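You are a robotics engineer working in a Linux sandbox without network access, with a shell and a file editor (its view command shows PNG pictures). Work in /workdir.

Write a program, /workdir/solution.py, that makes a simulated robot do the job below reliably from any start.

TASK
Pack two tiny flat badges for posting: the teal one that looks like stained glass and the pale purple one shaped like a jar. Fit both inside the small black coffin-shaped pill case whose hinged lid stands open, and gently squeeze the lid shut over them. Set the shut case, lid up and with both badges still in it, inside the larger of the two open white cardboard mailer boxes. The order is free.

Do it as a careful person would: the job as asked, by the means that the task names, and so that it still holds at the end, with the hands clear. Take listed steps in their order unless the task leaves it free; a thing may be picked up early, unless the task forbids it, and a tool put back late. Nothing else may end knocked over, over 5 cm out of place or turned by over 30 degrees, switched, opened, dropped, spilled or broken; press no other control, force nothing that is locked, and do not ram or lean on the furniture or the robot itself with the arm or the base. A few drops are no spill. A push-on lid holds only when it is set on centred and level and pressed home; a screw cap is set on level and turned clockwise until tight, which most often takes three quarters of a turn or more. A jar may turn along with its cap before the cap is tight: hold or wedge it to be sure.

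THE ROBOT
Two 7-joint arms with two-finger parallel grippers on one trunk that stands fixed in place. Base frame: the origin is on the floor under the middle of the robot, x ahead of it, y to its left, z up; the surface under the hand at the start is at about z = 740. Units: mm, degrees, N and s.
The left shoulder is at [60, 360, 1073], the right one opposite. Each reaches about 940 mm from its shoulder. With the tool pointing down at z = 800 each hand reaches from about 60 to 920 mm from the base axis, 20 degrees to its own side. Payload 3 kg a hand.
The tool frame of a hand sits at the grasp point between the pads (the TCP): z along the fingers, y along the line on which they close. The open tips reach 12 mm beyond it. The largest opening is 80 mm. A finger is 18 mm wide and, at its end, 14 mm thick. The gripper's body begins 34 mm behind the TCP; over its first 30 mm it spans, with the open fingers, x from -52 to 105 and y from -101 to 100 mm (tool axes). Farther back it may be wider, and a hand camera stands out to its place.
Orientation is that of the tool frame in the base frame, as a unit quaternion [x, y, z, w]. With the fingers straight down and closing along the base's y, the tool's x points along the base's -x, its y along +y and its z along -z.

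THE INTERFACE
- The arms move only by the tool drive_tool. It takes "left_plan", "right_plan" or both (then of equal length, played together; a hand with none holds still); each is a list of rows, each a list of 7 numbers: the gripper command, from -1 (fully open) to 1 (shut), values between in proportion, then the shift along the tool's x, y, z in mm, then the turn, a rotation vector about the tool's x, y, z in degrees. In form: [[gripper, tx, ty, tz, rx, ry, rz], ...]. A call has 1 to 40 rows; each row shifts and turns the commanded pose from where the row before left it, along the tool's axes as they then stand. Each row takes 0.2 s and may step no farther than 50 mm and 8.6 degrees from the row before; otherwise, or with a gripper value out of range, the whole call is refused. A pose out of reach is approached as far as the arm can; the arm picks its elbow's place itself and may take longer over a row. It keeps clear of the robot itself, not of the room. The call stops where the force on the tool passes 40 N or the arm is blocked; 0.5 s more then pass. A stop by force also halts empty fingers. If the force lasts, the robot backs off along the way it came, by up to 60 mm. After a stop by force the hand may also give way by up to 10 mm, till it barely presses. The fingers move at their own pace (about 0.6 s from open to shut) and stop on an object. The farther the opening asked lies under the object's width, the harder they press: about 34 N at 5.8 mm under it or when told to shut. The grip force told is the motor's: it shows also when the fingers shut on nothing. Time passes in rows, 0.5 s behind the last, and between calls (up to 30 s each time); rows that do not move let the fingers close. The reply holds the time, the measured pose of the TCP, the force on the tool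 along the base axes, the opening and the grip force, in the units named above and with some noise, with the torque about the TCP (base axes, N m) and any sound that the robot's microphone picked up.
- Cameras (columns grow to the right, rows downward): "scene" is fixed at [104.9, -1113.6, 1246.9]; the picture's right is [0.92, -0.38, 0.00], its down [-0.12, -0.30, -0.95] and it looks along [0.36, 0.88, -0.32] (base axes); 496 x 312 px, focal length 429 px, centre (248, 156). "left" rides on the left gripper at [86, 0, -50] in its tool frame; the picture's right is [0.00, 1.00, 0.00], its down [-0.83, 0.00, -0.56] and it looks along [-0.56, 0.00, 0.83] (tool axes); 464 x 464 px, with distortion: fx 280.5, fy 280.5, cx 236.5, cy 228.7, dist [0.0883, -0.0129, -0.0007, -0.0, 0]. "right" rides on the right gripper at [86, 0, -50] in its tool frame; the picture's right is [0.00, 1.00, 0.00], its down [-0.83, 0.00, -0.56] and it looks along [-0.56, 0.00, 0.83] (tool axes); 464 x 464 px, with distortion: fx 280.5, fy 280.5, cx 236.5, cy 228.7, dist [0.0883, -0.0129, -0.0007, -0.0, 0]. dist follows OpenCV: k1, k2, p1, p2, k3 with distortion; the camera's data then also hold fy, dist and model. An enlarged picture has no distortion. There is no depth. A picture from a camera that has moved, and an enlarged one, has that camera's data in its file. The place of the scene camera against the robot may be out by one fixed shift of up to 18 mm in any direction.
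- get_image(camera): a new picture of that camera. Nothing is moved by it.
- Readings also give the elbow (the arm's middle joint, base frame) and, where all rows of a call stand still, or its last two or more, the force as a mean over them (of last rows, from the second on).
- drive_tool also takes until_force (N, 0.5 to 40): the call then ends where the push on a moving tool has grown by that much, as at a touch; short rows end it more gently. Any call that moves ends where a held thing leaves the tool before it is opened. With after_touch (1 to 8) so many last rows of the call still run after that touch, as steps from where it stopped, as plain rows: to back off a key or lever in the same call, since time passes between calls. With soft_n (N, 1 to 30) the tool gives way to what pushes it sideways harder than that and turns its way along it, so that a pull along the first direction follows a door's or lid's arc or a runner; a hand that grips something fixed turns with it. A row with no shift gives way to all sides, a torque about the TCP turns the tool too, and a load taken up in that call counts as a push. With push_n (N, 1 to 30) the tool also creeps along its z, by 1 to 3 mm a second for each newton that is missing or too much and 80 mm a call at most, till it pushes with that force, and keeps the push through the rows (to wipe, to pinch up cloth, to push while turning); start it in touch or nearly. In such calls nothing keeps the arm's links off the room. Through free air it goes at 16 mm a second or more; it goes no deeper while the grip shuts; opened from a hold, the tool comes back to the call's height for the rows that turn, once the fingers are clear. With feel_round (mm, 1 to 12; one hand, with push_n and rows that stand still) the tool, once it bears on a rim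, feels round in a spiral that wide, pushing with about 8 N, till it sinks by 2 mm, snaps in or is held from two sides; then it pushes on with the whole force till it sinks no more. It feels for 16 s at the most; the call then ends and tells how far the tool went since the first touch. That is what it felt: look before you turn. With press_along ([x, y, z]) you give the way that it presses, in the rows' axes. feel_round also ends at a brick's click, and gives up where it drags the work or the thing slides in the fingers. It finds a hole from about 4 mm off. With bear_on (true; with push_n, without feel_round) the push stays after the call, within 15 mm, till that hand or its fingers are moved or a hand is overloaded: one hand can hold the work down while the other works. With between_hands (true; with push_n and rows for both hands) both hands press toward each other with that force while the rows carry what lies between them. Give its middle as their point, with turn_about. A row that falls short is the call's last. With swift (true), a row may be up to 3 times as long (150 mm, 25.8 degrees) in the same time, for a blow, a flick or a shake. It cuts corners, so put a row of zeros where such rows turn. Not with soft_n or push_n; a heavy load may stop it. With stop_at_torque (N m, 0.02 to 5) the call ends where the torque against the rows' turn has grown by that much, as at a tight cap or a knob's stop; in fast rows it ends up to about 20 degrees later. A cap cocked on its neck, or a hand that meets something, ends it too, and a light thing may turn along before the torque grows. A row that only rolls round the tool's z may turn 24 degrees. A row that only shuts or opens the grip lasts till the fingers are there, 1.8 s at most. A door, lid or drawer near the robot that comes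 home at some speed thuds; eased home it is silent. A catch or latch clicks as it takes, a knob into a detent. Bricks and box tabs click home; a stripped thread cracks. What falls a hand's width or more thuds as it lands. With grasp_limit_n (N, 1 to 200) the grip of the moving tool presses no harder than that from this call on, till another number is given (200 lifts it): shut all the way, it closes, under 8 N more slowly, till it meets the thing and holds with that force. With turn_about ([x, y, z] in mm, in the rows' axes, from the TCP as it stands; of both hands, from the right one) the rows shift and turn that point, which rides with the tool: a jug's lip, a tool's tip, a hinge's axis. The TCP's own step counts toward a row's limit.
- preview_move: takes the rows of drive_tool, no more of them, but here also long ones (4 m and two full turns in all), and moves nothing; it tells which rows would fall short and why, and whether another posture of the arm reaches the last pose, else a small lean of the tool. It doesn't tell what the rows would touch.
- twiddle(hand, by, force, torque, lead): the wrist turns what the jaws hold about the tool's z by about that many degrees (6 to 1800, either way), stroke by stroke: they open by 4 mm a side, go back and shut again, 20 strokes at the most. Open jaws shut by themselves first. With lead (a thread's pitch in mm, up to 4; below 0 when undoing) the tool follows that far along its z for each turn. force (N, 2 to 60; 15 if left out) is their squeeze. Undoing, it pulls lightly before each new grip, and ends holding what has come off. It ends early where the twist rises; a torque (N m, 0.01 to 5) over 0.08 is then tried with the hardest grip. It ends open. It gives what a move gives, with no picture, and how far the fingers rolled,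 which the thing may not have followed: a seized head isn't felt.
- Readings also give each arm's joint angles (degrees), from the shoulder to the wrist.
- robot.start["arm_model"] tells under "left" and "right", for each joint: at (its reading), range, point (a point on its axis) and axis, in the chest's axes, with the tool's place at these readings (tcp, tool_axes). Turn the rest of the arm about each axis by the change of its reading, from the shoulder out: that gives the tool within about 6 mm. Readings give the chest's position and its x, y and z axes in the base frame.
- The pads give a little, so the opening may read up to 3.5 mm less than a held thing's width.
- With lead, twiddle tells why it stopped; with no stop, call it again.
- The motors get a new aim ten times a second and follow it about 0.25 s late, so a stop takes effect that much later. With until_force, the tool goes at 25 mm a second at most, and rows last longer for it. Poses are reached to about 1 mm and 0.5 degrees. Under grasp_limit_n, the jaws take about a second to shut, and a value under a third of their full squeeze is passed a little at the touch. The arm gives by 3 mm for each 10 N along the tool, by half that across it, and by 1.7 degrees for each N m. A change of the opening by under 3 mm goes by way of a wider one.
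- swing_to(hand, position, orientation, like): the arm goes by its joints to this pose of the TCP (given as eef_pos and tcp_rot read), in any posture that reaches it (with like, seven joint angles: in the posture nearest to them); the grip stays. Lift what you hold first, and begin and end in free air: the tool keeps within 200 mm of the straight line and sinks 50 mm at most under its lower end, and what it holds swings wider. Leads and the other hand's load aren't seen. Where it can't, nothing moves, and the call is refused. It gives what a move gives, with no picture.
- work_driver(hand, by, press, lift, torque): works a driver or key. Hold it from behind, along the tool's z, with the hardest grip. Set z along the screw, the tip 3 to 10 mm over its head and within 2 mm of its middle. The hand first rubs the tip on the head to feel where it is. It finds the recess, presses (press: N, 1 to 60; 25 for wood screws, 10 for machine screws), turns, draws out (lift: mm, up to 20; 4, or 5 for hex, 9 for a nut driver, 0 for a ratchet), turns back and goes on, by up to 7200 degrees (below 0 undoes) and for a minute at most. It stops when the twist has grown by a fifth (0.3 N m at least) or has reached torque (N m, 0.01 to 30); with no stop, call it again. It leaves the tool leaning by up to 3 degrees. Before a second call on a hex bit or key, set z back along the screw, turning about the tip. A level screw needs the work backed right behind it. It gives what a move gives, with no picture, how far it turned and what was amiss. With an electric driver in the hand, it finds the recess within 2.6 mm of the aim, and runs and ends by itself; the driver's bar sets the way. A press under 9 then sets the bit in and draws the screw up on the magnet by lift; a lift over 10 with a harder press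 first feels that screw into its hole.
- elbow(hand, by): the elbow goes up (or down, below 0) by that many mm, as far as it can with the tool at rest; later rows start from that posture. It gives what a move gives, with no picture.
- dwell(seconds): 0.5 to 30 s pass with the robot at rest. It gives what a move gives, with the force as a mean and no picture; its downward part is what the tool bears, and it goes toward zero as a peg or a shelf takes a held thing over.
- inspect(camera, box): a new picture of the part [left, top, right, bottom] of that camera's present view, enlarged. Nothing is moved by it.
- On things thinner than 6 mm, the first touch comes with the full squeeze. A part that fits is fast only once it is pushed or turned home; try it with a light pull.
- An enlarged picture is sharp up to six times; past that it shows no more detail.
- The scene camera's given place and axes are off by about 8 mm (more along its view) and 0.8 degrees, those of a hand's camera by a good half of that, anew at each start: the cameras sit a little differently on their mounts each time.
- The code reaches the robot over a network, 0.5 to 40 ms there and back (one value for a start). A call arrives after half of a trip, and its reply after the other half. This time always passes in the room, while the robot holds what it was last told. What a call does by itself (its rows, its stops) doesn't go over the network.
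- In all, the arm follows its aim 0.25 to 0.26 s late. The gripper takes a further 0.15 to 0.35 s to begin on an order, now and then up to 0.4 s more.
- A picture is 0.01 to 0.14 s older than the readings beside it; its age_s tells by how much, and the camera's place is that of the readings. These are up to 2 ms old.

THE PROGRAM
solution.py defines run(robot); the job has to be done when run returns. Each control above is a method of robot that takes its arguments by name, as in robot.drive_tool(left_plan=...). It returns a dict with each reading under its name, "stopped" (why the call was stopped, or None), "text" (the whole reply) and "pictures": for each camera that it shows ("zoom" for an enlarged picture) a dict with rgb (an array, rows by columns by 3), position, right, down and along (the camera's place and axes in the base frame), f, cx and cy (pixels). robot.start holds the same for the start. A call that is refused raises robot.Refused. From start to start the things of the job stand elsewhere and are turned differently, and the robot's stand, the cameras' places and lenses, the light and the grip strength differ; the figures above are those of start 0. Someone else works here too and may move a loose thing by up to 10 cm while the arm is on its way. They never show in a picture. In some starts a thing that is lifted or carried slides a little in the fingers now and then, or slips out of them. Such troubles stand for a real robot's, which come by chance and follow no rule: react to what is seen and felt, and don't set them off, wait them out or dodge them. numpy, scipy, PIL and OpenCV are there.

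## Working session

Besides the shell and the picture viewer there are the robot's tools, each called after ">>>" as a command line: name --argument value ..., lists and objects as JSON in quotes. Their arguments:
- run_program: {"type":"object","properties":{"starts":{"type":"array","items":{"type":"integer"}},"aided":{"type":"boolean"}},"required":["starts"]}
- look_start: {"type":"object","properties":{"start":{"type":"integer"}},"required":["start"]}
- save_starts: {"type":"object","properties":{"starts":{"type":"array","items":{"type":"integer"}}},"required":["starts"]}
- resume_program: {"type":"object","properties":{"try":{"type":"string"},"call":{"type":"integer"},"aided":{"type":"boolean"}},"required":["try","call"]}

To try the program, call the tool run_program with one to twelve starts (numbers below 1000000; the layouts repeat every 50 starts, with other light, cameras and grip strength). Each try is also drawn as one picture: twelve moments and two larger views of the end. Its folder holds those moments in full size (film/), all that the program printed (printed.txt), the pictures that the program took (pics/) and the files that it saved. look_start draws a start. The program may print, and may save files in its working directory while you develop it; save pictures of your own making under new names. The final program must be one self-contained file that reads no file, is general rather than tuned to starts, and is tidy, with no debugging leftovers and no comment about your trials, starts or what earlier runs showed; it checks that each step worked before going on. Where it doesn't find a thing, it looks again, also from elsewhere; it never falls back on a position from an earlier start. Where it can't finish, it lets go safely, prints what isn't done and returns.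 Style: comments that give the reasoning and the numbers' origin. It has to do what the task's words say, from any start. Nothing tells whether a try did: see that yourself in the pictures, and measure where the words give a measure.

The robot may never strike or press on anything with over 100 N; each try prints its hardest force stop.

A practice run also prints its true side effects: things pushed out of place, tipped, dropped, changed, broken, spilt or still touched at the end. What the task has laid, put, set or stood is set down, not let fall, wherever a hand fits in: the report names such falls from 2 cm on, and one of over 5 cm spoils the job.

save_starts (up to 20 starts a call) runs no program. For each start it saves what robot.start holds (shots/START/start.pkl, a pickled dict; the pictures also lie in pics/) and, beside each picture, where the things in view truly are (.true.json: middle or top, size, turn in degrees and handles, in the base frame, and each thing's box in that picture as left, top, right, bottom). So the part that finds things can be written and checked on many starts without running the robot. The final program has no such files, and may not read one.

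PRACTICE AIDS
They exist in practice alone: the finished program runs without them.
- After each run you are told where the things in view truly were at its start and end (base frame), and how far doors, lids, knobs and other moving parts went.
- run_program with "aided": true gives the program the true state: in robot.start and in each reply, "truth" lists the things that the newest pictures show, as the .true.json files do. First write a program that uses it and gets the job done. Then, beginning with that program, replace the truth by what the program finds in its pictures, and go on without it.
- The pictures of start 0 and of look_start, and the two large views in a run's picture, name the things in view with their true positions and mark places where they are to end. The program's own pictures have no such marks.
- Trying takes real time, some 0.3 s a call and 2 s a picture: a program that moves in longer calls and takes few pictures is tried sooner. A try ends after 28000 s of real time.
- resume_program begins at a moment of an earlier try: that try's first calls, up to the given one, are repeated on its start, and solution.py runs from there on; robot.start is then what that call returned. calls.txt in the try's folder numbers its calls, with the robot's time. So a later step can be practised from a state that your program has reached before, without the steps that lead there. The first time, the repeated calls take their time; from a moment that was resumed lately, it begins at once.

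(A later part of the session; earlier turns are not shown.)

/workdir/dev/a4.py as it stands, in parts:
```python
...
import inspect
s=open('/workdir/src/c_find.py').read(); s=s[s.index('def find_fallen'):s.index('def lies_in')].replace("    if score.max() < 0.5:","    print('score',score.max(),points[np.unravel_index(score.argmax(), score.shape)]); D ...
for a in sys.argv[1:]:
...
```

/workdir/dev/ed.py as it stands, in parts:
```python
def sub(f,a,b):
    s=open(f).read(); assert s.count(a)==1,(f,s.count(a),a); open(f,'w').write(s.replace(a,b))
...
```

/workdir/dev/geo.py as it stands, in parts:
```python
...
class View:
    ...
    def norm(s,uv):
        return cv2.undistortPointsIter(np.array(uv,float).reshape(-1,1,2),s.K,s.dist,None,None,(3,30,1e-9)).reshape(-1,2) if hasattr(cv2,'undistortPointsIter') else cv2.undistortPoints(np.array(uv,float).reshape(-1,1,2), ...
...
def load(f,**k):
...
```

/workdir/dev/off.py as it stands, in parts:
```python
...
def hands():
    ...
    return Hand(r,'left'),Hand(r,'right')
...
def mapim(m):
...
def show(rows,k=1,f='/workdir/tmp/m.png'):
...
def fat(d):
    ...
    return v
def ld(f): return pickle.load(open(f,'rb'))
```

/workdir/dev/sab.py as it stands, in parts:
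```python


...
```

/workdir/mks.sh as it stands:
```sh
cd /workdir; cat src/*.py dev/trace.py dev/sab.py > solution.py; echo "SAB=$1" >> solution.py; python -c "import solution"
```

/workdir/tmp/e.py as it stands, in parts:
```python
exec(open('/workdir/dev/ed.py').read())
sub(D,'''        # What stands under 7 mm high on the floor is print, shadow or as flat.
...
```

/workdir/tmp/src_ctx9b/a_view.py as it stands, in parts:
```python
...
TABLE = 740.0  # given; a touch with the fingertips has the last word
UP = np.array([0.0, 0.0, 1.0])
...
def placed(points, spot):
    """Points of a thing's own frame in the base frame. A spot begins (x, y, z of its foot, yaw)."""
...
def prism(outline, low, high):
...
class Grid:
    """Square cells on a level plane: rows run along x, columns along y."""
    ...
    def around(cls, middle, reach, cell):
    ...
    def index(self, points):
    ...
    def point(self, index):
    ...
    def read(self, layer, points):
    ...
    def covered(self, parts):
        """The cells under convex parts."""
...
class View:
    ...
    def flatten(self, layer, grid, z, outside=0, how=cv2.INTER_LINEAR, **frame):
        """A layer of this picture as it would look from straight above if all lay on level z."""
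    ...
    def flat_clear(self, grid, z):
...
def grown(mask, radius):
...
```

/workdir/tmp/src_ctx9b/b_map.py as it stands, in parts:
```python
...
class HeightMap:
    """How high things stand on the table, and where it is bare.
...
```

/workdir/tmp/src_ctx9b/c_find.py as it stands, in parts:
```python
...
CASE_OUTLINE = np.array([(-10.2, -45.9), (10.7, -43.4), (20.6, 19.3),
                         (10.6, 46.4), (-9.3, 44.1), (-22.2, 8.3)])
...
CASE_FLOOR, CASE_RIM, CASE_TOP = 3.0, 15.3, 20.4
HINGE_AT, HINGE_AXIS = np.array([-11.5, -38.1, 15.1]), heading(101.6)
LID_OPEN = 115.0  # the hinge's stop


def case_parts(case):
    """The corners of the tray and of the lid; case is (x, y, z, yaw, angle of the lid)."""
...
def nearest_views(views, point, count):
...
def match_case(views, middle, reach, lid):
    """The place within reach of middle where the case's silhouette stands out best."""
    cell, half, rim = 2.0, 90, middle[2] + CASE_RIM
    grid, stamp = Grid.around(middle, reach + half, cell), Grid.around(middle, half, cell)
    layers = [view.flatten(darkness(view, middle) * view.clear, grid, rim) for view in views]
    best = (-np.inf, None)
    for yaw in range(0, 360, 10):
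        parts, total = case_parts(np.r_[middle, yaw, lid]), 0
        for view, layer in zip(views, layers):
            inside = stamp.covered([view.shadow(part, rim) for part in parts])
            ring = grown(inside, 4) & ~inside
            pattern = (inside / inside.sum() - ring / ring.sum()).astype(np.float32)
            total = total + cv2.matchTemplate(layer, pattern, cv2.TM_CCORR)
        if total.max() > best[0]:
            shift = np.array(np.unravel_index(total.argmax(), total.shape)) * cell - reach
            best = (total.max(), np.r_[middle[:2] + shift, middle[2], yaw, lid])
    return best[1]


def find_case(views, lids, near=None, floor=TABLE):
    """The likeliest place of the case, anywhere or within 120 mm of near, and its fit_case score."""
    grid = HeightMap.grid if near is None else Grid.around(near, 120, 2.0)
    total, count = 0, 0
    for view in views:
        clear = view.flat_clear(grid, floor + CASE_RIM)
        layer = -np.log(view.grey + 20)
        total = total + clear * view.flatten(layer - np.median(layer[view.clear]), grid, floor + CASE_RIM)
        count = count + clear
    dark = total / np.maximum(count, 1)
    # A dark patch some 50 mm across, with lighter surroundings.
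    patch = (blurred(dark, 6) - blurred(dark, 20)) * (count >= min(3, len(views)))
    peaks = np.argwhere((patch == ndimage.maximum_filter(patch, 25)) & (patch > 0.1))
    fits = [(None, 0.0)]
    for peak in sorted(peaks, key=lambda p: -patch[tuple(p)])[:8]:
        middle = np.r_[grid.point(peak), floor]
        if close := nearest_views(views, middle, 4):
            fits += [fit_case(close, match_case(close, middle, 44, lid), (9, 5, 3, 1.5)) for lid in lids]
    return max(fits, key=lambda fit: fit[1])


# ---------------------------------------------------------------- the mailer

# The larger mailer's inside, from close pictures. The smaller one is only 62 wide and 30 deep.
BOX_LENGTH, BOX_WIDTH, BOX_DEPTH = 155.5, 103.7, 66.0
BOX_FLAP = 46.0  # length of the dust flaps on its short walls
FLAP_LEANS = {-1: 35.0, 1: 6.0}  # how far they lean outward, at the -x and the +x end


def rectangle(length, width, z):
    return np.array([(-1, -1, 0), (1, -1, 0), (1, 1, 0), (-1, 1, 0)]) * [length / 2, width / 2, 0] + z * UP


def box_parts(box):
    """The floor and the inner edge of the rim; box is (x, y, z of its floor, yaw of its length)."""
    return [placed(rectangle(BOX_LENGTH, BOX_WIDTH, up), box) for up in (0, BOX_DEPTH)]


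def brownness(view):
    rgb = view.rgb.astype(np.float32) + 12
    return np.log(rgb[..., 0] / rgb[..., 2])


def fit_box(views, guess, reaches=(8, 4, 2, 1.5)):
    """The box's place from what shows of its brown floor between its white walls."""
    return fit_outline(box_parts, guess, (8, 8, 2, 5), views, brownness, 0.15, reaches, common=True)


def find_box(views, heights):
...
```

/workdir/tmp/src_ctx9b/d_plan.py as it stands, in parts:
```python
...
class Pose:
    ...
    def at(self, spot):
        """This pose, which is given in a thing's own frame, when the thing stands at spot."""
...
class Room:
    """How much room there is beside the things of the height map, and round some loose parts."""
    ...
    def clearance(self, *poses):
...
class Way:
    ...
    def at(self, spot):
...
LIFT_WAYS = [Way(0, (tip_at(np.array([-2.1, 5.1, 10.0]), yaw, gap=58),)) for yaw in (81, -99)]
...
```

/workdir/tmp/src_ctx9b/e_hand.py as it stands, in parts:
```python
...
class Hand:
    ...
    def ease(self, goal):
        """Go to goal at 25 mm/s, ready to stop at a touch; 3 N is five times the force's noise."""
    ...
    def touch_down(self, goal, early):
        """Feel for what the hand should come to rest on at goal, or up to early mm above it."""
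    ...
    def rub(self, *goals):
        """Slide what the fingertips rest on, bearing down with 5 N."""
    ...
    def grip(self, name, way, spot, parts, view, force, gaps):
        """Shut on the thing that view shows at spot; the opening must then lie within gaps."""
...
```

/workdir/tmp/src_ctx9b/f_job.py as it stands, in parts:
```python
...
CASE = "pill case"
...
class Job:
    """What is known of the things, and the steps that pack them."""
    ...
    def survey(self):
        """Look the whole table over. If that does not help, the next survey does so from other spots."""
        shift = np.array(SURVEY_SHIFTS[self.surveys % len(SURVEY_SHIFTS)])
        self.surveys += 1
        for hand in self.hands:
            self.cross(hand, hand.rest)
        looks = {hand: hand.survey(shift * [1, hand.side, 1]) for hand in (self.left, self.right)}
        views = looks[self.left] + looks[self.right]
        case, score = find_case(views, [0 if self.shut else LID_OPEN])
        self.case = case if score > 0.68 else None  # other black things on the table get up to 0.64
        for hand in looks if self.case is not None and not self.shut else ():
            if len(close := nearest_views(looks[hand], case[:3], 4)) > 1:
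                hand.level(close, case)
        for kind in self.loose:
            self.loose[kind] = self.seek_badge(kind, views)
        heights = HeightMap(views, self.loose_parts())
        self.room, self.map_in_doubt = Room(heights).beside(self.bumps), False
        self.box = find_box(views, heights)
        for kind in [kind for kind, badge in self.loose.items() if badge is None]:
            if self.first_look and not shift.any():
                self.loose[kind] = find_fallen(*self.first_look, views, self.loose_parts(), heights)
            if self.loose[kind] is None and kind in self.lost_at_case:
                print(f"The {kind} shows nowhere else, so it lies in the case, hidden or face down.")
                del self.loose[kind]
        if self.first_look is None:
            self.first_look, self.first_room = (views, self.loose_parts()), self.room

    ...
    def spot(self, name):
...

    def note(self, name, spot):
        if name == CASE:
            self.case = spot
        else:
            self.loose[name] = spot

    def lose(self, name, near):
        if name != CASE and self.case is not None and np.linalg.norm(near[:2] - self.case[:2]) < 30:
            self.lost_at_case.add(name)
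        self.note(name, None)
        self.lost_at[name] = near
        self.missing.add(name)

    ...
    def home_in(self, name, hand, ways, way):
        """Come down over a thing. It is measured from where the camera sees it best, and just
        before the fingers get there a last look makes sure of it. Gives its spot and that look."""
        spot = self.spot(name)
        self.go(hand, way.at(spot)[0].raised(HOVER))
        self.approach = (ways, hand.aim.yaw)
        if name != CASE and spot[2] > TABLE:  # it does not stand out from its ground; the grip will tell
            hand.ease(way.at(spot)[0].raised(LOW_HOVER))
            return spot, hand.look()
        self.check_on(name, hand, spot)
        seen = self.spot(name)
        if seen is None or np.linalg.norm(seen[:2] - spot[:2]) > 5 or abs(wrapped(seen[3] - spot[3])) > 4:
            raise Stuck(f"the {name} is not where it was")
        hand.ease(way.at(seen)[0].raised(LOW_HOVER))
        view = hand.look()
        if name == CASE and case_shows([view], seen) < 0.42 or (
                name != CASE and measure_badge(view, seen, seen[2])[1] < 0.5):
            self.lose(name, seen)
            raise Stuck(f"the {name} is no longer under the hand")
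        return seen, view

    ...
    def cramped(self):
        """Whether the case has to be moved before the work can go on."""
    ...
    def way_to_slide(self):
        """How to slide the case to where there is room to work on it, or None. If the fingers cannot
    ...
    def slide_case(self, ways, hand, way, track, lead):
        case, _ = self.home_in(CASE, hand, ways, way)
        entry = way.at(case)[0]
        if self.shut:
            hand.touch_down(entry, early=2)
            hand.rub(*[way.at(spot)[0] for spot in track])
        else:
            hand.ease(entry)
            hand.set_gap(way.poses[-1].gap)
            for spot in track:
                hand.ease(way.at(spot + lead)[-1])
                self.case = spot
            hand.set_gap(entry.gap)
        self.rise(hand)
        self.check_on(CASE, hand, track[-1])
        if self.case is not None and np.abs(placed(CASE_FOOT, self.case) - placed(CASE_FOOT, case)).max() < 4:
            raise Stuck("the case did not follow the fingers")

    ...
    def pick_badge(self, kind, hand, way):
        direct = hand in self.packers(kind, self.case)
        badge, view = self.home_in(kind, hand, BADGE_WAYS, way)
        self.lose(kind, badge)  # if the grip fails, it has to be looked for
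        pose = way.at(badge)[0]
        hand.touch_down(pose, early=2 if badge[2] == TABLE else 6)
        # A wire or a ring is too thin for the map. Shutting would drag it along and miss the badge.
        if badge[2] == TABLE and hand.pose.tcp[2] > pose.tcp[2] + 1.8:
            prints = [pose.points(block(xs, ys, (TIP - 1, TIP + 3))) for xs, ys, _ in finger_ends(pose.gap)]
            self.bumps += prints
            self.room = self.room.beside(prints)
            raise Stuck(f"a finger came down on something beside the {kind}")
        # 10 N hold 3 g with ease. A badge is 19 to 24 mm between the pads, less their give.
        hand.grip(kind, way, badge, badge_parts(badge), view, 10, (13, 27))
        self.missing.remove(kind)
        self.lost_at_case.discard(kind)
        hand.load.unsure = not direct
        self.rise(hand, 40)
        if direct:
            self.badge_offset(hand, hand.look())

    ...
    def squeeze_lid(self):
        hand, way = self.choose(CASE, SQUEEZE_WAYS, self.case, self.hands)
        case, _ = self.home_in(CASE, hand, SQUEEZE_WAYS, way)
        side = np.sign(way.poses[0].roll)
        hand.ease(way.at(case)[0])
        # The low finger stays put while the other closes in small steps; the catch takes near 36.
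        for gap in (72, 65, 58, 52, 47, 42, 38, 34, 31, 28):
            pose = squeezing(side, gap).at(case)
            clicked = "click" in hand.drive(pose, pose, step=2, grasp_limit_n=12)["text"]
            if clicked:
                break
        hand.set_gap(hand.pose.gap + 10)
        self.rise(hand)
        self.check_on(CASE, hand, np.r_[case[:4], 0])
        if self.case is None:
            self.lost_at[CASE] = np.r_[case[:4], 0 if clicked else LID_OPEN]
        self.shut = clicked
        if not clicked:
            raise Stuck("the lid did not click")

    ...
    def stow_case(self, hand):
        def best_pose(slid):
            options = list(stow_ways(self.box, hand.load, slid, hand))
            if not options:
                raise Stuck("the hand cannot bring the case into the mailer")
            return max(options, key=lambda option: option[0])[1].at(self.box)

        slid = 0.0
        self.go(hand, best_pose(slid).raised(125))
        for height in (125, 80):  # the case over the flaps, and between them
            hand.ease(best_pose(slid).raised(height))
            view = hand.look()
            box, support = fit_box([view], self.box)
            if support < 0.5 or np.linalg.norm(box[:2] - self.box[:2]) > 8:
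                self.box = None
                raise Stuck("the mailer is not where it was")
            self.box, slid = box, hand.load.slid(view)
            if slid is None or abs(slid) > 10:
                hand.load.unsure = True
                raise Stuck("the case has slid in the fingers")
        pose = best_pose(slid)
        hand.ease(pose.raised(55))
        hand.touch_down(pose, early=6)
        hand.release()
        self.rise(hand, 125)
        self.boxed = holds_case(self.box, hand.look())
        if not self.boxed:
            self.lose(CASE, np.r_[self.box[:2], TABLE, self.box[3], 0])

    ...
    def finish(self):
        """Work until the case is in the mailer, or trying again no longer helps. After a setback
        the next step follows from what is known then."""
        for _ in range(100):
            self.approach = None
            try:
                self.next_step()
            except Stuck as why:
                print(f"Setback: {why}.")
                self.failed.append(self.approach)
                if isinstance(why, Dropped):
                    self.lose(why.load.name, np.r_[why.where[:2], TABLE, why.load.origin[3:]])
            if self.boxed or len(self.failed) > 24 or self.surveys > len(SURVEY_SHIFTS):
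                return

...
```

```bash
cd /workdir && cat > tmp/cross.py <<'E'
LID_CROSS = np.array([(-1, 28), (-3.5, 15), (-9, 15), (-14, 11), (-10, 6), (-3, 8.5), (-4.5, -4), (0.5, -26), (3.5, -4),
                      (1, 8), (8.5, 8), (12.5, 14.5), (8.5, 18), (1.5, 15.5)])
def find_by_cross(views, near, dbg=False):
    cell = 1.5
    grid, stamp = Grid.around(near, 240, cell), Grid.around((0, 0), 45, cell)
    logs = [np.log(view.rgb.astype(np.float32) + 15) for view in views]
    patterns = {}
    for yaw in range(0, 360, 10):
        cross = np.zeros(stamp.shape, np.uint8)
        corners = stamp.index(placed(prism(LID_CROSS, 0, 0)[:len(LID_CROSS)], (0, 0, 0, yaw)))
        cv2.fillPoly(cross, [np.rint(corners[:, ::-1] * 16).astype(np.int32)], 1, shift=4)
        lid = stamp.covered([placed(prism(CASE_OUTLINE * 0.85, 0, 0), (0, 0, 0, yaw))]) & ~grown(cross, 1)
        patterns[yaw] = np.float32(cross / cross.sum()), np.float32(lid / lid.sum())
    best = (0, None); out=[]
    for z in np.arange(TABLE, TABLE + 100, 5):
        clear = [view.flat_clear(grid, z + CASE_TOP) for view in views]
        count = np.maximum(np.sum(clear, axis=0), 2)
        red = np.float32(sum(c * view.flatten(np.clip(log[..., 0] - log[..., 1],0,1), grid, z + CASE_TOP) for view, log, c in zip(views, logs, clear)) / count)
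        for yaw, (cross, lid) in patterns.items():
            score = cv2.matchTemplate(red, cross - lid, cv2.TM_CCORR)
            i=np.unravel_index(score.argmax(), score.shape)
            out.append((score.max(), *grid.point(np.add(i,(stamp.shape[0]-1)/2)), z, yaw))
    out=np.array(sorted(out,reverse=True))
    res=[]
    for o in out:
        if all(np.linalg.norm(o[1:3]-r[1:3])>30 for r in res): res.append(o)
    return np.array(res[:3])
E
cat > tmp/t1.py <<'E'
exec(open('/workdir/dev/off.py').read()); exec(open('tmp/cross.py').read())
for f in ['033_start322/205','028_start175/132','030_start225/130','031_start205/206']:
    name,vs,near,r,t=ld(f'runs/{f}_sight.pkl'); vs=[fat(v) for v in vs]
    t0=time.time(); print(f,t,near); print(find_by_cross(vs,near),time.time()-t0)
for n in (48,253,301,349,397):
    vs,loose=ld(f'runs/033_start322/{n:03d}_survey.pkl'); vs=[fat(v) for v in vs]
    near=np.array([695,-54,740.])
    t0=time.time(); print(n); print(find_by_cross(nearest_views(vs,near,6),near),time.time()-t0)
E
python tmp/t1.py
```

```text
033_start322/205 ([655.0, 38.0, 759.0], -163.0, 13, -0.0) [695.2  -53.8  740.   220.62   0.  ]
[[  0.42 647.2   34.7  760.   190.  ]
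 [  0.42 767.2   93.2  810.   160.  ]
 [  0.38 783.7   48.2  740.   280.  ]] 1.0292928218841553
028_start175/132 ([609.0, 99.0, 748.0], 124.0, 0, -0.0) [617.2   92.5  740.   123.31   0.  ]
[[  0.76 608.2   98.5  740.   120.  ]
 [  0.47 749.2   86.5  835.   180.  ]
 [  0.46 422.2   73.   780.   180.  ]] 0.9993343353271484
030_start225/130 ([603.0, 122.0, 748.0], 131.0, 0, -0.0) [606.7  122.4  740.   125.97   0.  ]
[[  0.69 603.7  122.4  740.   120.  ]
 [  0.47 411.7  117.9  775.   180.  ]
 [  0.46 414.7   66.9  770.   180.  ]] 1.1053617000579834
031_start205/206 ([513.0, 104.0, 748.0], -25.0, 0, -0.0) [512.5  109.4  740.   326.95   0.  ]
[[  0.79 512.5  104.9  740.   330.  ]
 [  0.5  410.5  109.4  775.    10.  ]
 [  0.49 415.    67.4  770.   180.  ]] 0.9536969661712646
48
[[  0.47 789.5  109.5  815.   260.  ]
 [  0.42 815.    85.5  820.   200.  ]
 [  0.33 801.5   58.5  830.   300.  ]] 1.1892991065979004
253
[[  0.63 656.    42.   750.   190.  ]
 [  0.46 789.5  109.5  815.   260.  ]
 [  0.43 822.5   79.5  815.   180.  ]] 1.115370512008667
301
[[  0.66 656.    42.   755.   190.  ]
 [  0.43 786.5  114.   810.    80.  ]
 [  0.41 813.5   81.   825.   180.  ]] 1.0691094398498535
349
[[  0.64 656.    42.   750.   190.  ]
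 [  0.42 789.5  114.   810.    80.  ]
 [  0.4  807.5   88.5  835.    70.  ]] 1.2357525825500488
397
[[  0.64 656.    42.   750.   190.  ]
 [  0.45 788.   106.5  820.   260.  ]
 [  0.43 816.5   82.5  820.   190.  ]] 1.1224339008331299
```

```bash
cd /workdir && cat > tmp/cross.py <<'E'
LID_CROSS = np.array([(-1, 28), (-3.5, 15), (-9, 15), (-14, 11), (-10, 6), (-3, 8.5), (-4.5, -4), (0.5, -26), (3.5, -4),
                      (1, 8), (8.5, 8), (12.5, 14.5), (8.5, 18), (1.5, 15.5)])
def find_by_cross(views, top, mode=0):
    grid = HeightMap.grid; stamp=Grid.around((0, 0), 45, grid.cell)
    logs = [np.log(view.rgb.astype(np.float32) + 15) for view in views]
    reds = [np.clip(log[..., 0] - log[..., 1],0,1) for log in logs]
    patterns = {}
    for yaw in range(0, 360, 10):
        cross = np.zeros(stamp.shape, np.uint8)
        corners = stamp.index(placed(prism(LID_CROSS, 0, 0)[:len(LID_CROSS)], (0, 0, 0, yaw)))
        cv2.fillPoly(cross, [np.rint(corners[:, ::-1] * 16).astype(np.int32)], 1, shift=4)
        lid = stamp.covered([placed(prism(CASE_OUTLINE * 0.85, 0, 0), (0, 0, 0, yaw))]) & ~grown(cross, 1)
        patterns[yaw] = np.float32(cross / cross.sum()-lid / lid.sum())
    best = (0, None); out=[]
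    for z in np.arange(TABLE+1, TABLE + 100, 5):
        clear = [view.flat_clear(grid, z + CASE_TOP) for view in views]
        count = np.maximum(np.sum(clear, axis=0), 3)
        red = np.float32(sum(c * view.flatten(r, grid, z + CASE_TOP) for view, r, c in zip(views, reds, clear)) / count)
        for yaw, pat in patterns.items():
            score = cv2.filter2D(red, -1, pat)*(top<z+10)
            i=np.unravel_index(score.argmax(), score.shape)
            out.append((score.max(), *grid.point(i), z, yaw))
    out=np.array(sorted(out,reverse=True))
    res=[]
    for o in out:
        if all(np.linalg.norm(o[1:3]-r[1:3])>30 for r in res): res.append(o)
    return np.array(res[:3])
E
cat > tmp/t1.py <<'E'
exec(open('/workdir/dev/off.py').read()); exec(open('tmp/cross.py').read())
top,_=ld('runs/033_start322/048_map.pkl')
for f in ['033_start322/205']:
    name,vs,near,r,t=ld(f'runs/{f}_sight.pkl'); vs=[fat(v) for v in vs]
    t0=time.time(); print(f,t,near); print(find_by_cross(vs,top),time.time()-t0)
for n in (48,253,301,349,397):
    vs,loose=ld(f'runs/033_start322/{n:03d}_survey.pkl'); vs=[fat(v) for v in vs]
    t0=time.time(); print(n); print(find_by_cross(vs,top),time.time()-t0)
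for r in sorted(glob.glob('runs/03[23]_*/048_survey.pkl')):
    vs,loose=ld(r); vs=[fat(v) for v in vs]; top,_=ld(r.replace('survey','map'))
    print(r,find_by_cross(vs,top)[0])
E
python tmp/t1.py
```

```text
033_start322/205 ([655.0, 38.0, 759.0], -163.0, 13, -0.0) [695.2  -53.8  740.   220.62   0.  ]
[[  0.41 649.    33.   761.   200.  ]
 [  0.36 761.    83.   826.   140.  ]
 [  0.34 767.    45.   761.   280.  ]] 6.694384574890137
48
[[  0.36 797.    55.   811.   270.  ]
 [  0.36 725.   201.   831.    10.  ]
 [  0.36 461.   123.   786.   140.  ]] 7.592620134353638
253
[[  0.57 655.    41.   751.   190.  ]
 [  0.36 461.   123.   786.   140.  ]
 [  0.36 797.    55.   811.   270.  ]] 7.308177709579468
301
[[  0.59 655.    41.   751.   190.  ]
 [  0.4  779.   113.   816.    90.  ]
 [  0.37 429.    37.   786.     0.  ]] 7.577175140380859
349
[[  0.54 655.    41.   751.   190.  ]
 [  0.39 801.    51.   801.    90.  ]
 [  0.37 449.   123.   786.   220.  ]] 7.588108539581299
397
[[  0.58 655.    41.   751.   190.  ]
 [  0.35 461.   123.   786.   140.  ]
 [  0.35 729.   203.   831.    20.  ]] 7.678777694702148
runs/032_start300/048_survey.pkl [  0.35 431.    61.   776.    70.  ]
runs/032_start301/048_survey.pkl [  0.39 381.   -13.   786.    10.  ]
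runs/032_start302/048_survey.pkl [  0.37 431.   -15.   786.     0.  ]
runs/032_start304/048_survey.pkl [  0.35 763.    65.   826.   340.  ]
runs/032_start306/048_survey.pkl [   0.35  959.   -177.    806.    340.  ]
runs/032_start307/048_survey.pkl [  0.38 481.   -13.   786.     0.  ]
runs/032_start308/048_survey.pkl [  0.37 819.   171.   801.   210.  ]
runs/032_start309/048_survey.pkl [  0.42 813.   109.   816.   320.  ]
runs/032_start310/048_survey.pkl [  0.38 821.    13.   811.   340.  ]
runs/032_start312/048_survey.pkl [  0.37 869.    55.   821.   340.  ]
runs/032_start313/048_survey.pkl [  0.4 479.   35.  786.    0. ]
runs/032_start314/048_survey.pkl [  0.44 857.    37.   831.   200.  ]
runs/033_start306/048_survey.pkl [  0.35 765.   109.   816.   320.  ]
runs/033_start315/048_survey.pkl [  0.39 785.   195.   751.   330.  ]
runs/033_start316/048_survey.pkl [  0.33 481.    63.   771.    70.  ]
runs/033_start317/048_survey.pkl [  0.37 477.    35.   786.     0.  ]
runs/033_start318/048_survey.pkl [  0.38 811.    63.   826.   340.  ]
runs/033_start319/048_survey.pkl [  0.36 381.    35.   786.    10.  ]
runs/033_start320/048_survey.pkl [  0.41 811.    61.   821.   320.  ]
runs/033_start321/048_survey.pkl [  0.44 819.   109.   811.   340.  ]
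runs/033_start322/048_survey.pkl [  0.36 797.    55.   811.   270.  ]
runs/033_start323/048_survey.pkl [  0.37 861.    55.   816.   320.  ]
runs/033_start324/048_survey.pkl [  0.35 393.    75.   786.   100.  ]
runs/033_start327/048_survey.pkl [   0.38  959.   -167.    796.      0.  ]
```

```bash
cd /workdir && cat > tmp/cross.py <<'E'
LID_CROSS = np.array([(-1, 28), (-3.5, 15), (-9, 15), (-14, 11), (-10, 6), (-3, 8.5), (-4.5, -4), (0.5, -26), (3.5, -4),
                      (1, 8), (8.5, 8), (12.5, 14.5), (8.5, 18), (1.5, 15.5)])
def find_by_cross(views, top, near):
    grid, stamp = Grid.around(near, 240, 2.0), Grid.around((0, 0), 45, 2.0)
    layers=[]
    for view in views:
        red = np.clip(np.log((view.rgb[..., 0] + 15.0) / (view.rgb[..., 1] + 15.0)), 0, 1)
        light = np.minimum(view.rgb[...,1] / np.percentile(view.grey, 75), 1)
        layers.append(np.dstack([red, np.maximum(red, light), np.ones_like(red)]).astype(np.float32) * view.clear[..., None])
    patterns = {}
    for yaw in range(0, 360, 10):
        cross = np.zeros(stamp.shape, np.uint8)
        corners = stamp.index(placed(prism(LID_CROSS, 0, 0)[:len(LID_CROSS)], (0, 0, 0, yaw)))
        cv2.fillPoly(cross, [np.rint(corners[:, ::-1] * 16).astype(np.int32)], 1, shift=4)
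        lid = stamp.covered([placed(prism(CASE_OUTLINE * 0.85, 0, 0), (0, 0, 0, yaw))]) & ~grown(cross, 1)
        patterns[yaw] = np.float32(cross / cross.sum()),np.float32(lid / lid.sum())
    out=[]
    ground=HeightMap.grid.read(top,grid.point(np.indices(grid.shape).transpose(1,2,0)))
    for z in np.arange(TABLE+1, TABLE + 100, 5):
        red, other, count = cv2.split(sum(view.flatten(layer, grid, z + CASE_TOP) for view, layer in zip(views, layers)))
        count=np.maximum(count,3)
        for yaw, (cross,lid) in patterns.items():
            score = (cv2.filter2D(red/count, -1, cross)-cv2.filter2D(other/count,-1,lid))*(ground<z+10)
            i=np.unravel_index(score.argmax(), score.shape)
            out.append((score.max(), *grid.point(i), z, yaw))
    out=np.array(sorted(out,reverse=True))
    res=[]
    for o in out:
        if all(np.linalg.norm(o[1:3]-r[1:3])>30 for r in res): res.append(o)
    return np.array(res[:2])
E
cat > tmp/t1.py <<'E'
exec(open('/workdir/dev/off.py').read()); exec(open('tmp/cross.py').read())
top,_=ld('runs/033_start322/048_map.pkl'); near=(650,0)
for f in ['033_start322/205','028_start175/132','030_start225/130','031_start205/206']:
    name,vs,nr,r,t=ld(f'runs/{f}_sight.pkl'); vs=[fat(v) for v in vs]
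    t0=time.time(); print(f,t); print(find_by_cross(vs,top*0,nr),time.time()-t0)
for n in (48,253,301,349,397):
    vs,loose=ld(f'runs/033_start322/{n:03d}_survey.pkl'); vs=[fat(v) for v in vs]
    t0=time.time(); print(n); print(find_by_cross(vs,top*0,near),time.time()-t0)
for r in sorted(glob.glob('runs/03[23]_*/048_survey.pkl')):
    vs,loose=ld(r); vs=[fat(v) for v in vs]; top,_=ld(r.replace('survey','map'))
    print(r,find_by_cross(vs,top*0,near)[0])
E
python tmp/t1.py
```

```text
033_start322/205 ([655.0, 38.0, 759.0], -163.0, 13, -0.0)
[[  0.3  766.2   91.2  811.   150.  ]
 [  0.29 790.2   51.2  741.    40.  ]] 4.75053334236145
028_start175/132 ([609.0, 99.0, 748.0], 124.0, 0, -0.0)
[[  0.69 608.2   97.5  741.   120.  ]
 [  0.32 738.2   57.5  806.   260.  ]] 5.2584228515625
030_start225/130 ([603.0, 122.0, 748.0], 131.0, 0, -0.0)
[[  0.67 603.7  121.4  741.   120.  ]
 [  0.32 761.7   73.4  821.   140.  ]] 4.882284641265869
031_start205/206 ([513.0, 104.0, 748.0], -25.0, 0, -0.0)
[[  0.71 511.5  106.4  741.   330.  ]
 [  0.26 409.5   48.4  771.   130.  ]] 5.46373438835144
48
[[  0.32 815.    65.   816.   340.  ]
 [  0.24 785.    59.   811.    60.  ]] 6.555959224700928
253
[[  0.48 655.    41.   751.   190.  ]
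 [  0.32 815.    73.   821.   150.  ]] 6.981725454330444
301
[[  0.5  655.    41.   751.   190.  ]
 [  0.32 807.    75.   826.   150.  ]] 7.2578465938568115
349
[[  0.43 655.    41.   751.   190.  ]
 [  0.27 769.    89.   806.   180.  ]] 7.526714563369751
397
[[  0.49 655.    41.   751.   190.  ]
 [  0.35 811.    73.   826.   150.  ]] 7.250553607940674
runs/032_start300/048_survey.pkl [  0.24 761.    65.   821.   340.  ]
runs/032_start301/048_survey.pkl [  0.23 763.    23.   821.   140.  ]
runs/032_start302/048_survey.pkl [  0.24 815.    17.   816.   340.  ]
runs/032_start304/048_survey.pkl [  0.27 759.    61.   816.   320.  ]
runs/032_start306/048_survey.pkl [  0.26 765.   113.   816.   340.  ]
runs/032_start307/048_survey.pkl [  0.28 857.    27.   826.   180.  ]
runs/032_start308/048_survey.pkl [  0.31 815.   145.   811.   160.  ]
runs/032_start309/048_survey.pkl [  0.33 811.   123.   816.    70.  ]
runs/032_start310/048_survey.pkl [  0.25 813.    23.   821.   140.  ]
runs/032_start312/048_survey.pkl [  0.31 871.    65.   811.   340.  ]
runs/032_start313/048_survey.pkl [  0.29 817.   103.   811.   140.  ]
runs/032_start314/048_survey.pkl [  0.3 853.   27.  831.  170. ]
runs/033_start306/048_survey.pkl [  0.26 763.   115.   821.   340.  ]
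runs/033_start315/048_survey.pkl [  0.32 867.    63.   811.   330.  ]
runs/033_start316/048_survey.pkl [  0.29 809.    63.   816.   320.  ]
runs/033_start317/048_survey.pkl [  0.28 865.    57.   806.   320.  ]
runs/033_start318/048_survey.pkl [  0.3 815.   65.  816.  340. ]
runs/033_start319/048_survey.pkl [  0.25 747.    55.   811.   270.  ]
runs/033_start320/048_survey.pkl [  0.3 815.   65.  816.  340. ]
runs/033_start321/048_survey.pkl [  0.33 813.   111.   811.   320.  ]
runs/033_start322/048_survey.pkl [  0.32 815.    65.   816.   340.  ]
runs/033_start323/048_survey.pkl [  0.32 867.    71.   816.   140.  ]
runs/033_start324/048_survey.pkl [  0.33 813.    71.   821.   140.  ]
runs/033_start327/048_survey.pkl [  0.26 761.   111.   816.   320.  ]
```

```bash
cd /workdir && sed -i 's/top\*0/cv2.dilate(top,disc(5))/g' tmp/t1.py && sed -i "s/for f in \[.*/for f in ['033_start322\/205']:/" tmp/t1.py && python tmp/t1.py
```

```text
033_start322/205 ([655.0, 38.0, 759.0], -163.0, 13, -0.0)
[[  0.27 760.2   59.2  821.    20.  ]
 [  0.19 652.2   43.2  746.   190.  ]] 6.7907633781433105
48
[[  0.12 779.    59.   831.   270.  ]
 [  0.03 439.    41.   786.    90.  ]] 7.257520914077759
253
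[[  0.48 655.    41.   751.   190.  ]
 [  0.12 779.    59.   831.   270.  ]] 7.460797548294067
301
[[  0.5  655.    41.   751.   190.  ]
 [  0.16 777.    69.   836.   280.  ]] 7.66556191444397
349
[[  0.43 655.    41.   751.   190.  ]
 [  0.16 789.    45.   806.   310.  ]] 6.9126386642456055
397
[[  0.49 655.    41.   751.   190.  ]
 [  0.13 773.    69.   831.    10.  ]] 7.130784749984741
runs/032_start300/048_survey.pkl [  0.17 747.    61.   831.   330.  ]
runs/032_start301/048_survey.pkl [  0.19 749.    25.   831.   340.  ]
runs/032_start302/048_survey.pkl [  0.19 799.    21.   831.   320.  ]
runs/032_start304/048_survey.pkl [  0.17 741.    65.   831.   290.  ]
runs/032_start306/048_survey.pkl [  0.11 731.   121.   836.   280.  ]
runs/032_start307/048_survey.pkl [  0.21 835.    17.   836.   280.  ]
runs/032_start308/048_survey.pkl [  0.1 847.   91.  816.  350. ]
runs/032_start309/048_survey.pkl [  0.16 787.   111.   831.   290.  ]
runs/032_start310/048_survey.pkl [  0.18 793.    13.   831.   290.  ]
runs/032_start312/048_survey.pkl [  0.08 777.   189.   756.   330.  ]
runs/032_start313/048_survey.pkl [  0.12 839.    43.   806.   330.  ]
runs/032_start314/048_survey.pkl [  0.18 839.    13.   836.   270.  ]
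runs/033_start306/048_survey.pkl [  0.12 753.   103.   831.   340.  ]
runs/033_start315/048_survey.pkl [  0.1 819.   53.  826.  300. ]
runs/033_start316/048_survey.pkl [  0.1 761.   65.  816.  340. ]
runs/033_start317/048_survey.pkl [  0.1 443.   81.  786.  130. ]
runs/033_start318/048_survey.pkl [  0.24 797.    65.   836.   320.  ]
runs/033_start319/048_survey.pkl [  0.15 737.    69.   836.   330.  ]
runs/033_start320/048_survey.pkl [  0.21 791.    63.   831.   290.  ]
runs/033_start321/048_survey.pkl [  0.18 789.   105.   826.   280.  ]
runs/033_start322/048_survey.pkl [  0.12 779.    59.   831.   270.  ]
runs/033_start323/048_survey.pkl [  0.14 855.    45.   821.   340.  ]
runs/033_start324/048_survey.pkl [  0.12 773.    69.   836.    10.  ]
runs/033_start327/048_survey.pkl [  0.15 735.   121.   836.   290.  ]
```

```bash
cd /workdir && cat dev/ed.py && cp -r src tmp/src_ctx10a && cat > tmp/e1.py <<'E'
exec(open('/workdir/dev/ed.py').read())
sub(C,'''LID_OPEN = 115.0  # the hinge's stop
''','''LID_OPEN = 115.0  # the hinge's stop
CROSS_BARS = np.array([[(-3, 24), (1.5, 24), (2.5, -15), (-2, -15)],  # the red cross on the lid
                       [(-12, 8), (-12, 14), (11, 16.5), (11, 10.5)]])
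''')
sub(C,'''    return max(fits, key=lambda fit: fit[1])

''','''    return max(fits, key=lambda fit: fit[1])


def find_by_cross(views, near, possible):
    """The shut case within 200 mm of near, where it lies on other things or leans on them: a red
    cross in black, on the level where the pictures agree on it. Its tilt is left open."""
    grid, stamp = Grid.around(near, 245, 2.0), Grid.around((0, 0), 45, 2.0)
    layers, patterns = [], {}
    for view in views:
        red, green, _ = cv2.split(view.rgb + np.float32(15))
        redness = np.log(red / green).clip(0, 1)
        not_black = np.maximum(redness, (view.grey / np.percentile(view.grey, 75)).clip(0, 1))
        layers.append(np.float32(np.dstack([redness, not_black, view.clear]) * view.clear[..., None]))
    for yaw in range(0, 360, 10):
        cross = stamp.covered([placed(prism(bar, 0, 0), (0, 0, 0, yaw)) for bar in CROSS_BARS])
        black = stamp.covered([placed(prism(0.85 * CASE_OUTLINE, 0, 0), (0, 0, 0, yaw))]) & ~grown(cross, 1)
        patterns[yaw] = np.float32(np.dstack([cross / cross.sum(), black / -black.sum()]))
    best = (0.28, None)  # the case gets over 0.35, dark red things with a pattern up to 0.22
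    for z in np.arange(TABLE + 1, TABLE + 100, 5):
        total = sum(view.flatten(layer, grid, z + CASE_TOP) for view, layer in zip(views, layers))
        mean = total[..., :2] / np.maximum(total[..., 2:], 3)
        for yaw, pattern in patterns.items():
            score = cv2.matchTemplate(mean, pattern, cv2.TM_CCORR)
            corner = grid.point(np.unravel_index(score.argmax(), score.shape))
            case = np.r_[corner - stamp.first, z, yaw, 0]
            if score.max() > best[0] and possible(case):
                best = (score.max(), case)
    return best[1]

''')
E
python tmp/e1.py; cat > tmp/t1.py <<'E'
exec(open('/workdir/dev/off.py').read())
src=open('src/c_find.py').read(); a=src.index('def find_by_cross'); b=src.index('# ----',a)
exec(src[a:b].replace('(0.28, None)','(-1,None)').replace('return best[1]','return best'))
def room_of(f):
    top,bare=ld(f); return Room(types.SimpleNamespace(top=top,bare=bare,grid=HeightMap.grid,levels=HeightMap.levels))
room=room_of('runs/033_start322/048_map.pkl'); near=(695,-54)
pos=lambda c: room.around(c[None,:3]+10*UP)>8
for n in (48,253,301,349,397):
    vs,loose=ld(f'runs/033_start322/{n:03d}_survey.pkl'); vs=[fat(v) for v in vs]
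    t0=time.time(); print(n,find_by_cross(vs,near,pos),time.time()-t0)
for r in sorted(glob.glob('runs/03[23]_*/048_survey.pkl')):
    vs,loose=ld(r); vs=[fat(v) for v in vs]; room=room_of(r.replace('survey','map'))
    print(r,find_by_cross(vs,near,pos))
E
python tmp/t1.py
```

```text
def sub(f,a,b):
    s=open(f).read(); assert s.count(a)==1,(f,s.count(a),a); open(f,'w').write(s.replace(a,b))
def cut(f,a,b,new):
    s=open(f).read(); i=s.index(a); j=s.index(b,i) if b else len(s); open(f,'w').write(s[:i]+new+s[j:])
A,B,C,D,E,F=['/workdir/src/'+n+'.py' for n in ('a_view','b_map','c_find','d_plan','e_hand','f_job')]
48 (-1, None) 3.3173136711120605
253 (np.float32(0.50254387), array([655.,  42., 751., 190.,   0.])) 3.186490297317505
301 (np.float32(0.5176361), array([655.,  42., 751., 190.,   0.])) 3.261976480484009
349 (np.float32(0.45776945), array([655.,  42., 751., 190.,   0.])) 3.289052724838257
397 (np.float32(0.5086943), array([655.,  42., 751., 190.,   0.])) 3.1707499027252197
runs/032_start300/048_survey.pkl (np.float32(0.18491387), array([741.,  66., 836., 310.,   0.]))
runs/032_start301/048_survey.pkl (np.float32(0.1854434), array([745.,  22., 836., 330.,   0.]))
runs/032_start302/048_survey.pkl (np.float32(0.17845368), array([789.,  20., 836., 300.,   0.]))
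runs/032_start304/048_survey.pkl (np.float32(0.19244426), array([741.,  66., 836., 310.,   0.]))
runs/032_start306/048_survey.pkl (-1, None)
runs/032_start307/048_survey.pkl (-1, None)
runs/032_start308/048_survey.pkl (-1, None)
runs/032_start309/048_survey.pkl (-1, None)
runs/032_start310/048_survey.pkl (np.float32(0.20371616), array([793.,  14., 831., 300.,   0.]))
runs/032_start312/048_survey.pkl (-1, None)
runs/032_start313/048_survey.pkl (-1, None)
runs/032_start314/048_survey.pkl (np.float32(0.23132378), array([843.,   2., 801., 270.,   0.]))
runs/033_start306/048_survey.pkl (-1, None)
runs/033_start315/048_survey.pkl (np.float32(0.122972846), array([817.,  58., 831., 270.,   0.]))
runs/033_start316/048_survey.pkl (-1, None)
runs/033_start317/048_survey.pkl (-1, None)
runs/033_start318/048_survey.pkl (-1, None)
runs/033_start319/048_survey.pkl (-1, None)
runs/033_start320/048_survey.pkl (-1, None)
runs/033_start321/048_survey.pkl (np.float32(0.10843527), array([779., 122., 836., 250.,   0.]))
runs/033_start322/048_survey.pkl (-1, None)
runs/033_start323/048_survey.pkl (-1, None)
runs/033_start324/048_survey.pkl (-1, None)
runs/033_start327/048_survey.pkl (np.float32(0.18211132), array([737., 122., 836., 310.,   0.]))
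```

```bash
cd /workdir && cat > tmp/e1.py <<'E'
exec(open('/workdir/dev/ed.py').read())
sub(C,"best = (0.28, None)  # the case gets over 0.35, dark red things with a pattern up to 0.22","best = (0.3, None)  # the case gets about 0.5, dark red things with a pattern up to 0.23")
sub(F,'''        for hand in looks if self.case is not None and not self.shut else ():
''','''        if self.case is None and self.shut and CASE in self.lost_at:
            self.case = find_by_cross(views, self.lost_at[CASE],
                                      lambda spot: self.first_room.around(spot[None, :3] + 10 * UP) > 8)
        for hand in looks if self.case is not None and not self.shut else ():
''')
sub(F,'''    def note(self, name, spot):
        if name == CASE:''','''    def note(self, name, spot):
        self.missing.discard(name)
        if name == CASE:''')
sub(F,'''        self.note(name, None)
        self.lost_at[name] = near
''','''        self.note(name, None)
        self.lost_at[name] = np.r_[near[:2], TABLE, near[3:]]
''')
sub(F,'''        if name != CASE and spot[2] > TABLE:  # it does not stand out from its ground; the grip will tell
''','''        if spot[2] > TABLE:  # it does not stand out from its ground; the touch will tell
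''')
sub(F,'''            hand.touch_down(entry, early=2)
            hand.rub(*[way.at(spot)[0] for spot in track])
''','''            self.lose(CASE, case)  # if the fingers miss it, it has to be looked for
            hand.touch_down(entry, early=2 if case[2] == TABLE else 10)
            hand.rub(*[way.at(spot)[0] for spot in track])
''')
sub(F,'''        self.missing.remove(kind)
        self.lost_at_case.discard(kind)
''','''        self.note(kind, None)
        self.lost_at_case.discard(kind)
''')
sub(F,'''        hand.ease(way.at(case)[0])
        hand.grip(CASE, way, case, case_parts(case), view, 20, (30, 46))  # it is 40.6 wide there
        self.case = None
''','''        self.lose(CASE, case)  # if the grip fails, it has to be looked for
        hand.ease(way.at(case)[0])
        hand.grip(CASE, way, case, case_parts(case), view, 20, (30, 46))  # it is 40.6 wide there
        self.note(CASE, None)
        hand.load.unsure = case[2] > TABLE  # it may hang tilted
''')
sub(F,"self.lose(why.load.name, np.r_[why.where[:2], TABLE, why.load.origin[3:]])","self.lose(why.load.name, np.r_[why.where, why.load.origin[3:]])")
sub(F,"self.lose(CASE, np.r_[self.box[:2], TABLE, self.box[3], 0])","self.lose(CASE, np.r_[self.box, 0])")
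E
python tmp/e1.py; grep -n "lost_at\|near\[2\]" src/f_job.py; cat > tmp/t1.py <<'E'
exec(open('/workdir/dev/off.py').read())
vs,loose=ld(f'runs/033_start322/253_survey.pkl'); vs=[fat(v) for v in vs]
case=np.array([655.,  42., 751., 190.,   0.])
j=Job.__new__(Job); j.left,j.right=hands(); j.hands=[j.right,j.left]; j.loose={}; j.shut=True; j.case=case; j.failed=[]
h=HeightMap(vs,case_parts(case)); j.room=Room(h)
print([j.room.clearance(*w.at(case)) for w in LIFT_WAYS], j.cramped())
p=j.way_to_slide(); print(p and p[1:])
show([[mapim(h)]],2)
E
python tmp/t1.py
```

```text
18:        self.lost_at = {}  # where each thing was last lost sight of
20:        self.lost_at_case = set()  # badges that were last over the open case
41:        if self.case is None and self.shut and CASE in self.lost_at:
42:            self.case = find_by_cross(views, self.lost_at[CASE],
55:            if self.loose[kind] is None and kind in self.lost_at_case:
65:        if badge is None and kind in self.lost_at:
67:            badge = find_badge(views, BACK, self.lost_at[kind],
97:            self.lost_at_case.add(name)
99:        self.lost_at[name] = np.r_[near[:2], TABLE, near[3:]]
107:                case, score = max((case, score), find_case(views, [near[4]], near, near[2]),
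112:        badge, score = measure_badge(views[0], near, near[2])
131:        near = self.lost_at[name]
339:        self.lost_at_case.discard(kind)
387:            self.lost_at[CASE] = np.r_[case[:4], 0 if clicked else LID_OPEN]
[0.0, 6.0] False
(<__main__.Hand object at 0x7f065b12c440>, Way(drawback=0, poses=(Pose(tcp=array([-1. ,  4. , 32.7]), yaw=75, pitch=0.0, roll=0.0, gap=0),), sight=None), (array([639. ,  74. , 745.5, 190. ,   0. ]), array([623., 106., 740., 190.,   0.])), array([-0.,  0.,  0.,  0.,  0.]))
```

```bash
cd /workdir && sh mks.sh "(lambda r:(lambda d,s:[(CASE,-.45*d+.89*s,.89*d+.45*s,887,r.uniform(-60,60),0)])(r.uniform(75,215),r.normal(0,20)))(np.random.default_rng())" && tail -2 solution.py && cat dev/lg.sh
```

```text
_sab('lay_badge'); _sab('stow_case')
SAB=(lambda r:(lambda d,s:[(CASE,-.45*d+.89*s,.89*d+.45*s,887,r.uniform(-60,60),0)])(r.uniform(75,215),r.normal(0,20)))(np.random.default_rng())
# compact log: sh dev/lg.sh RUN [from] [to]
grep -v "^ *[0-9]* \[.*stops so far: [0-9]*, the hardest at [0-9]* N$" /workdir/runs/$1/log.txt | sed 's/array//g; s/np.float64//g; s/  */ /g; s/\.0\b//g; s/, False)/)/; s/stops so far: [0-9]*, the hardest at [0-9]* N//' | cut -c1-170 | sed -n "${2:-1},${3:-400}p"
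```

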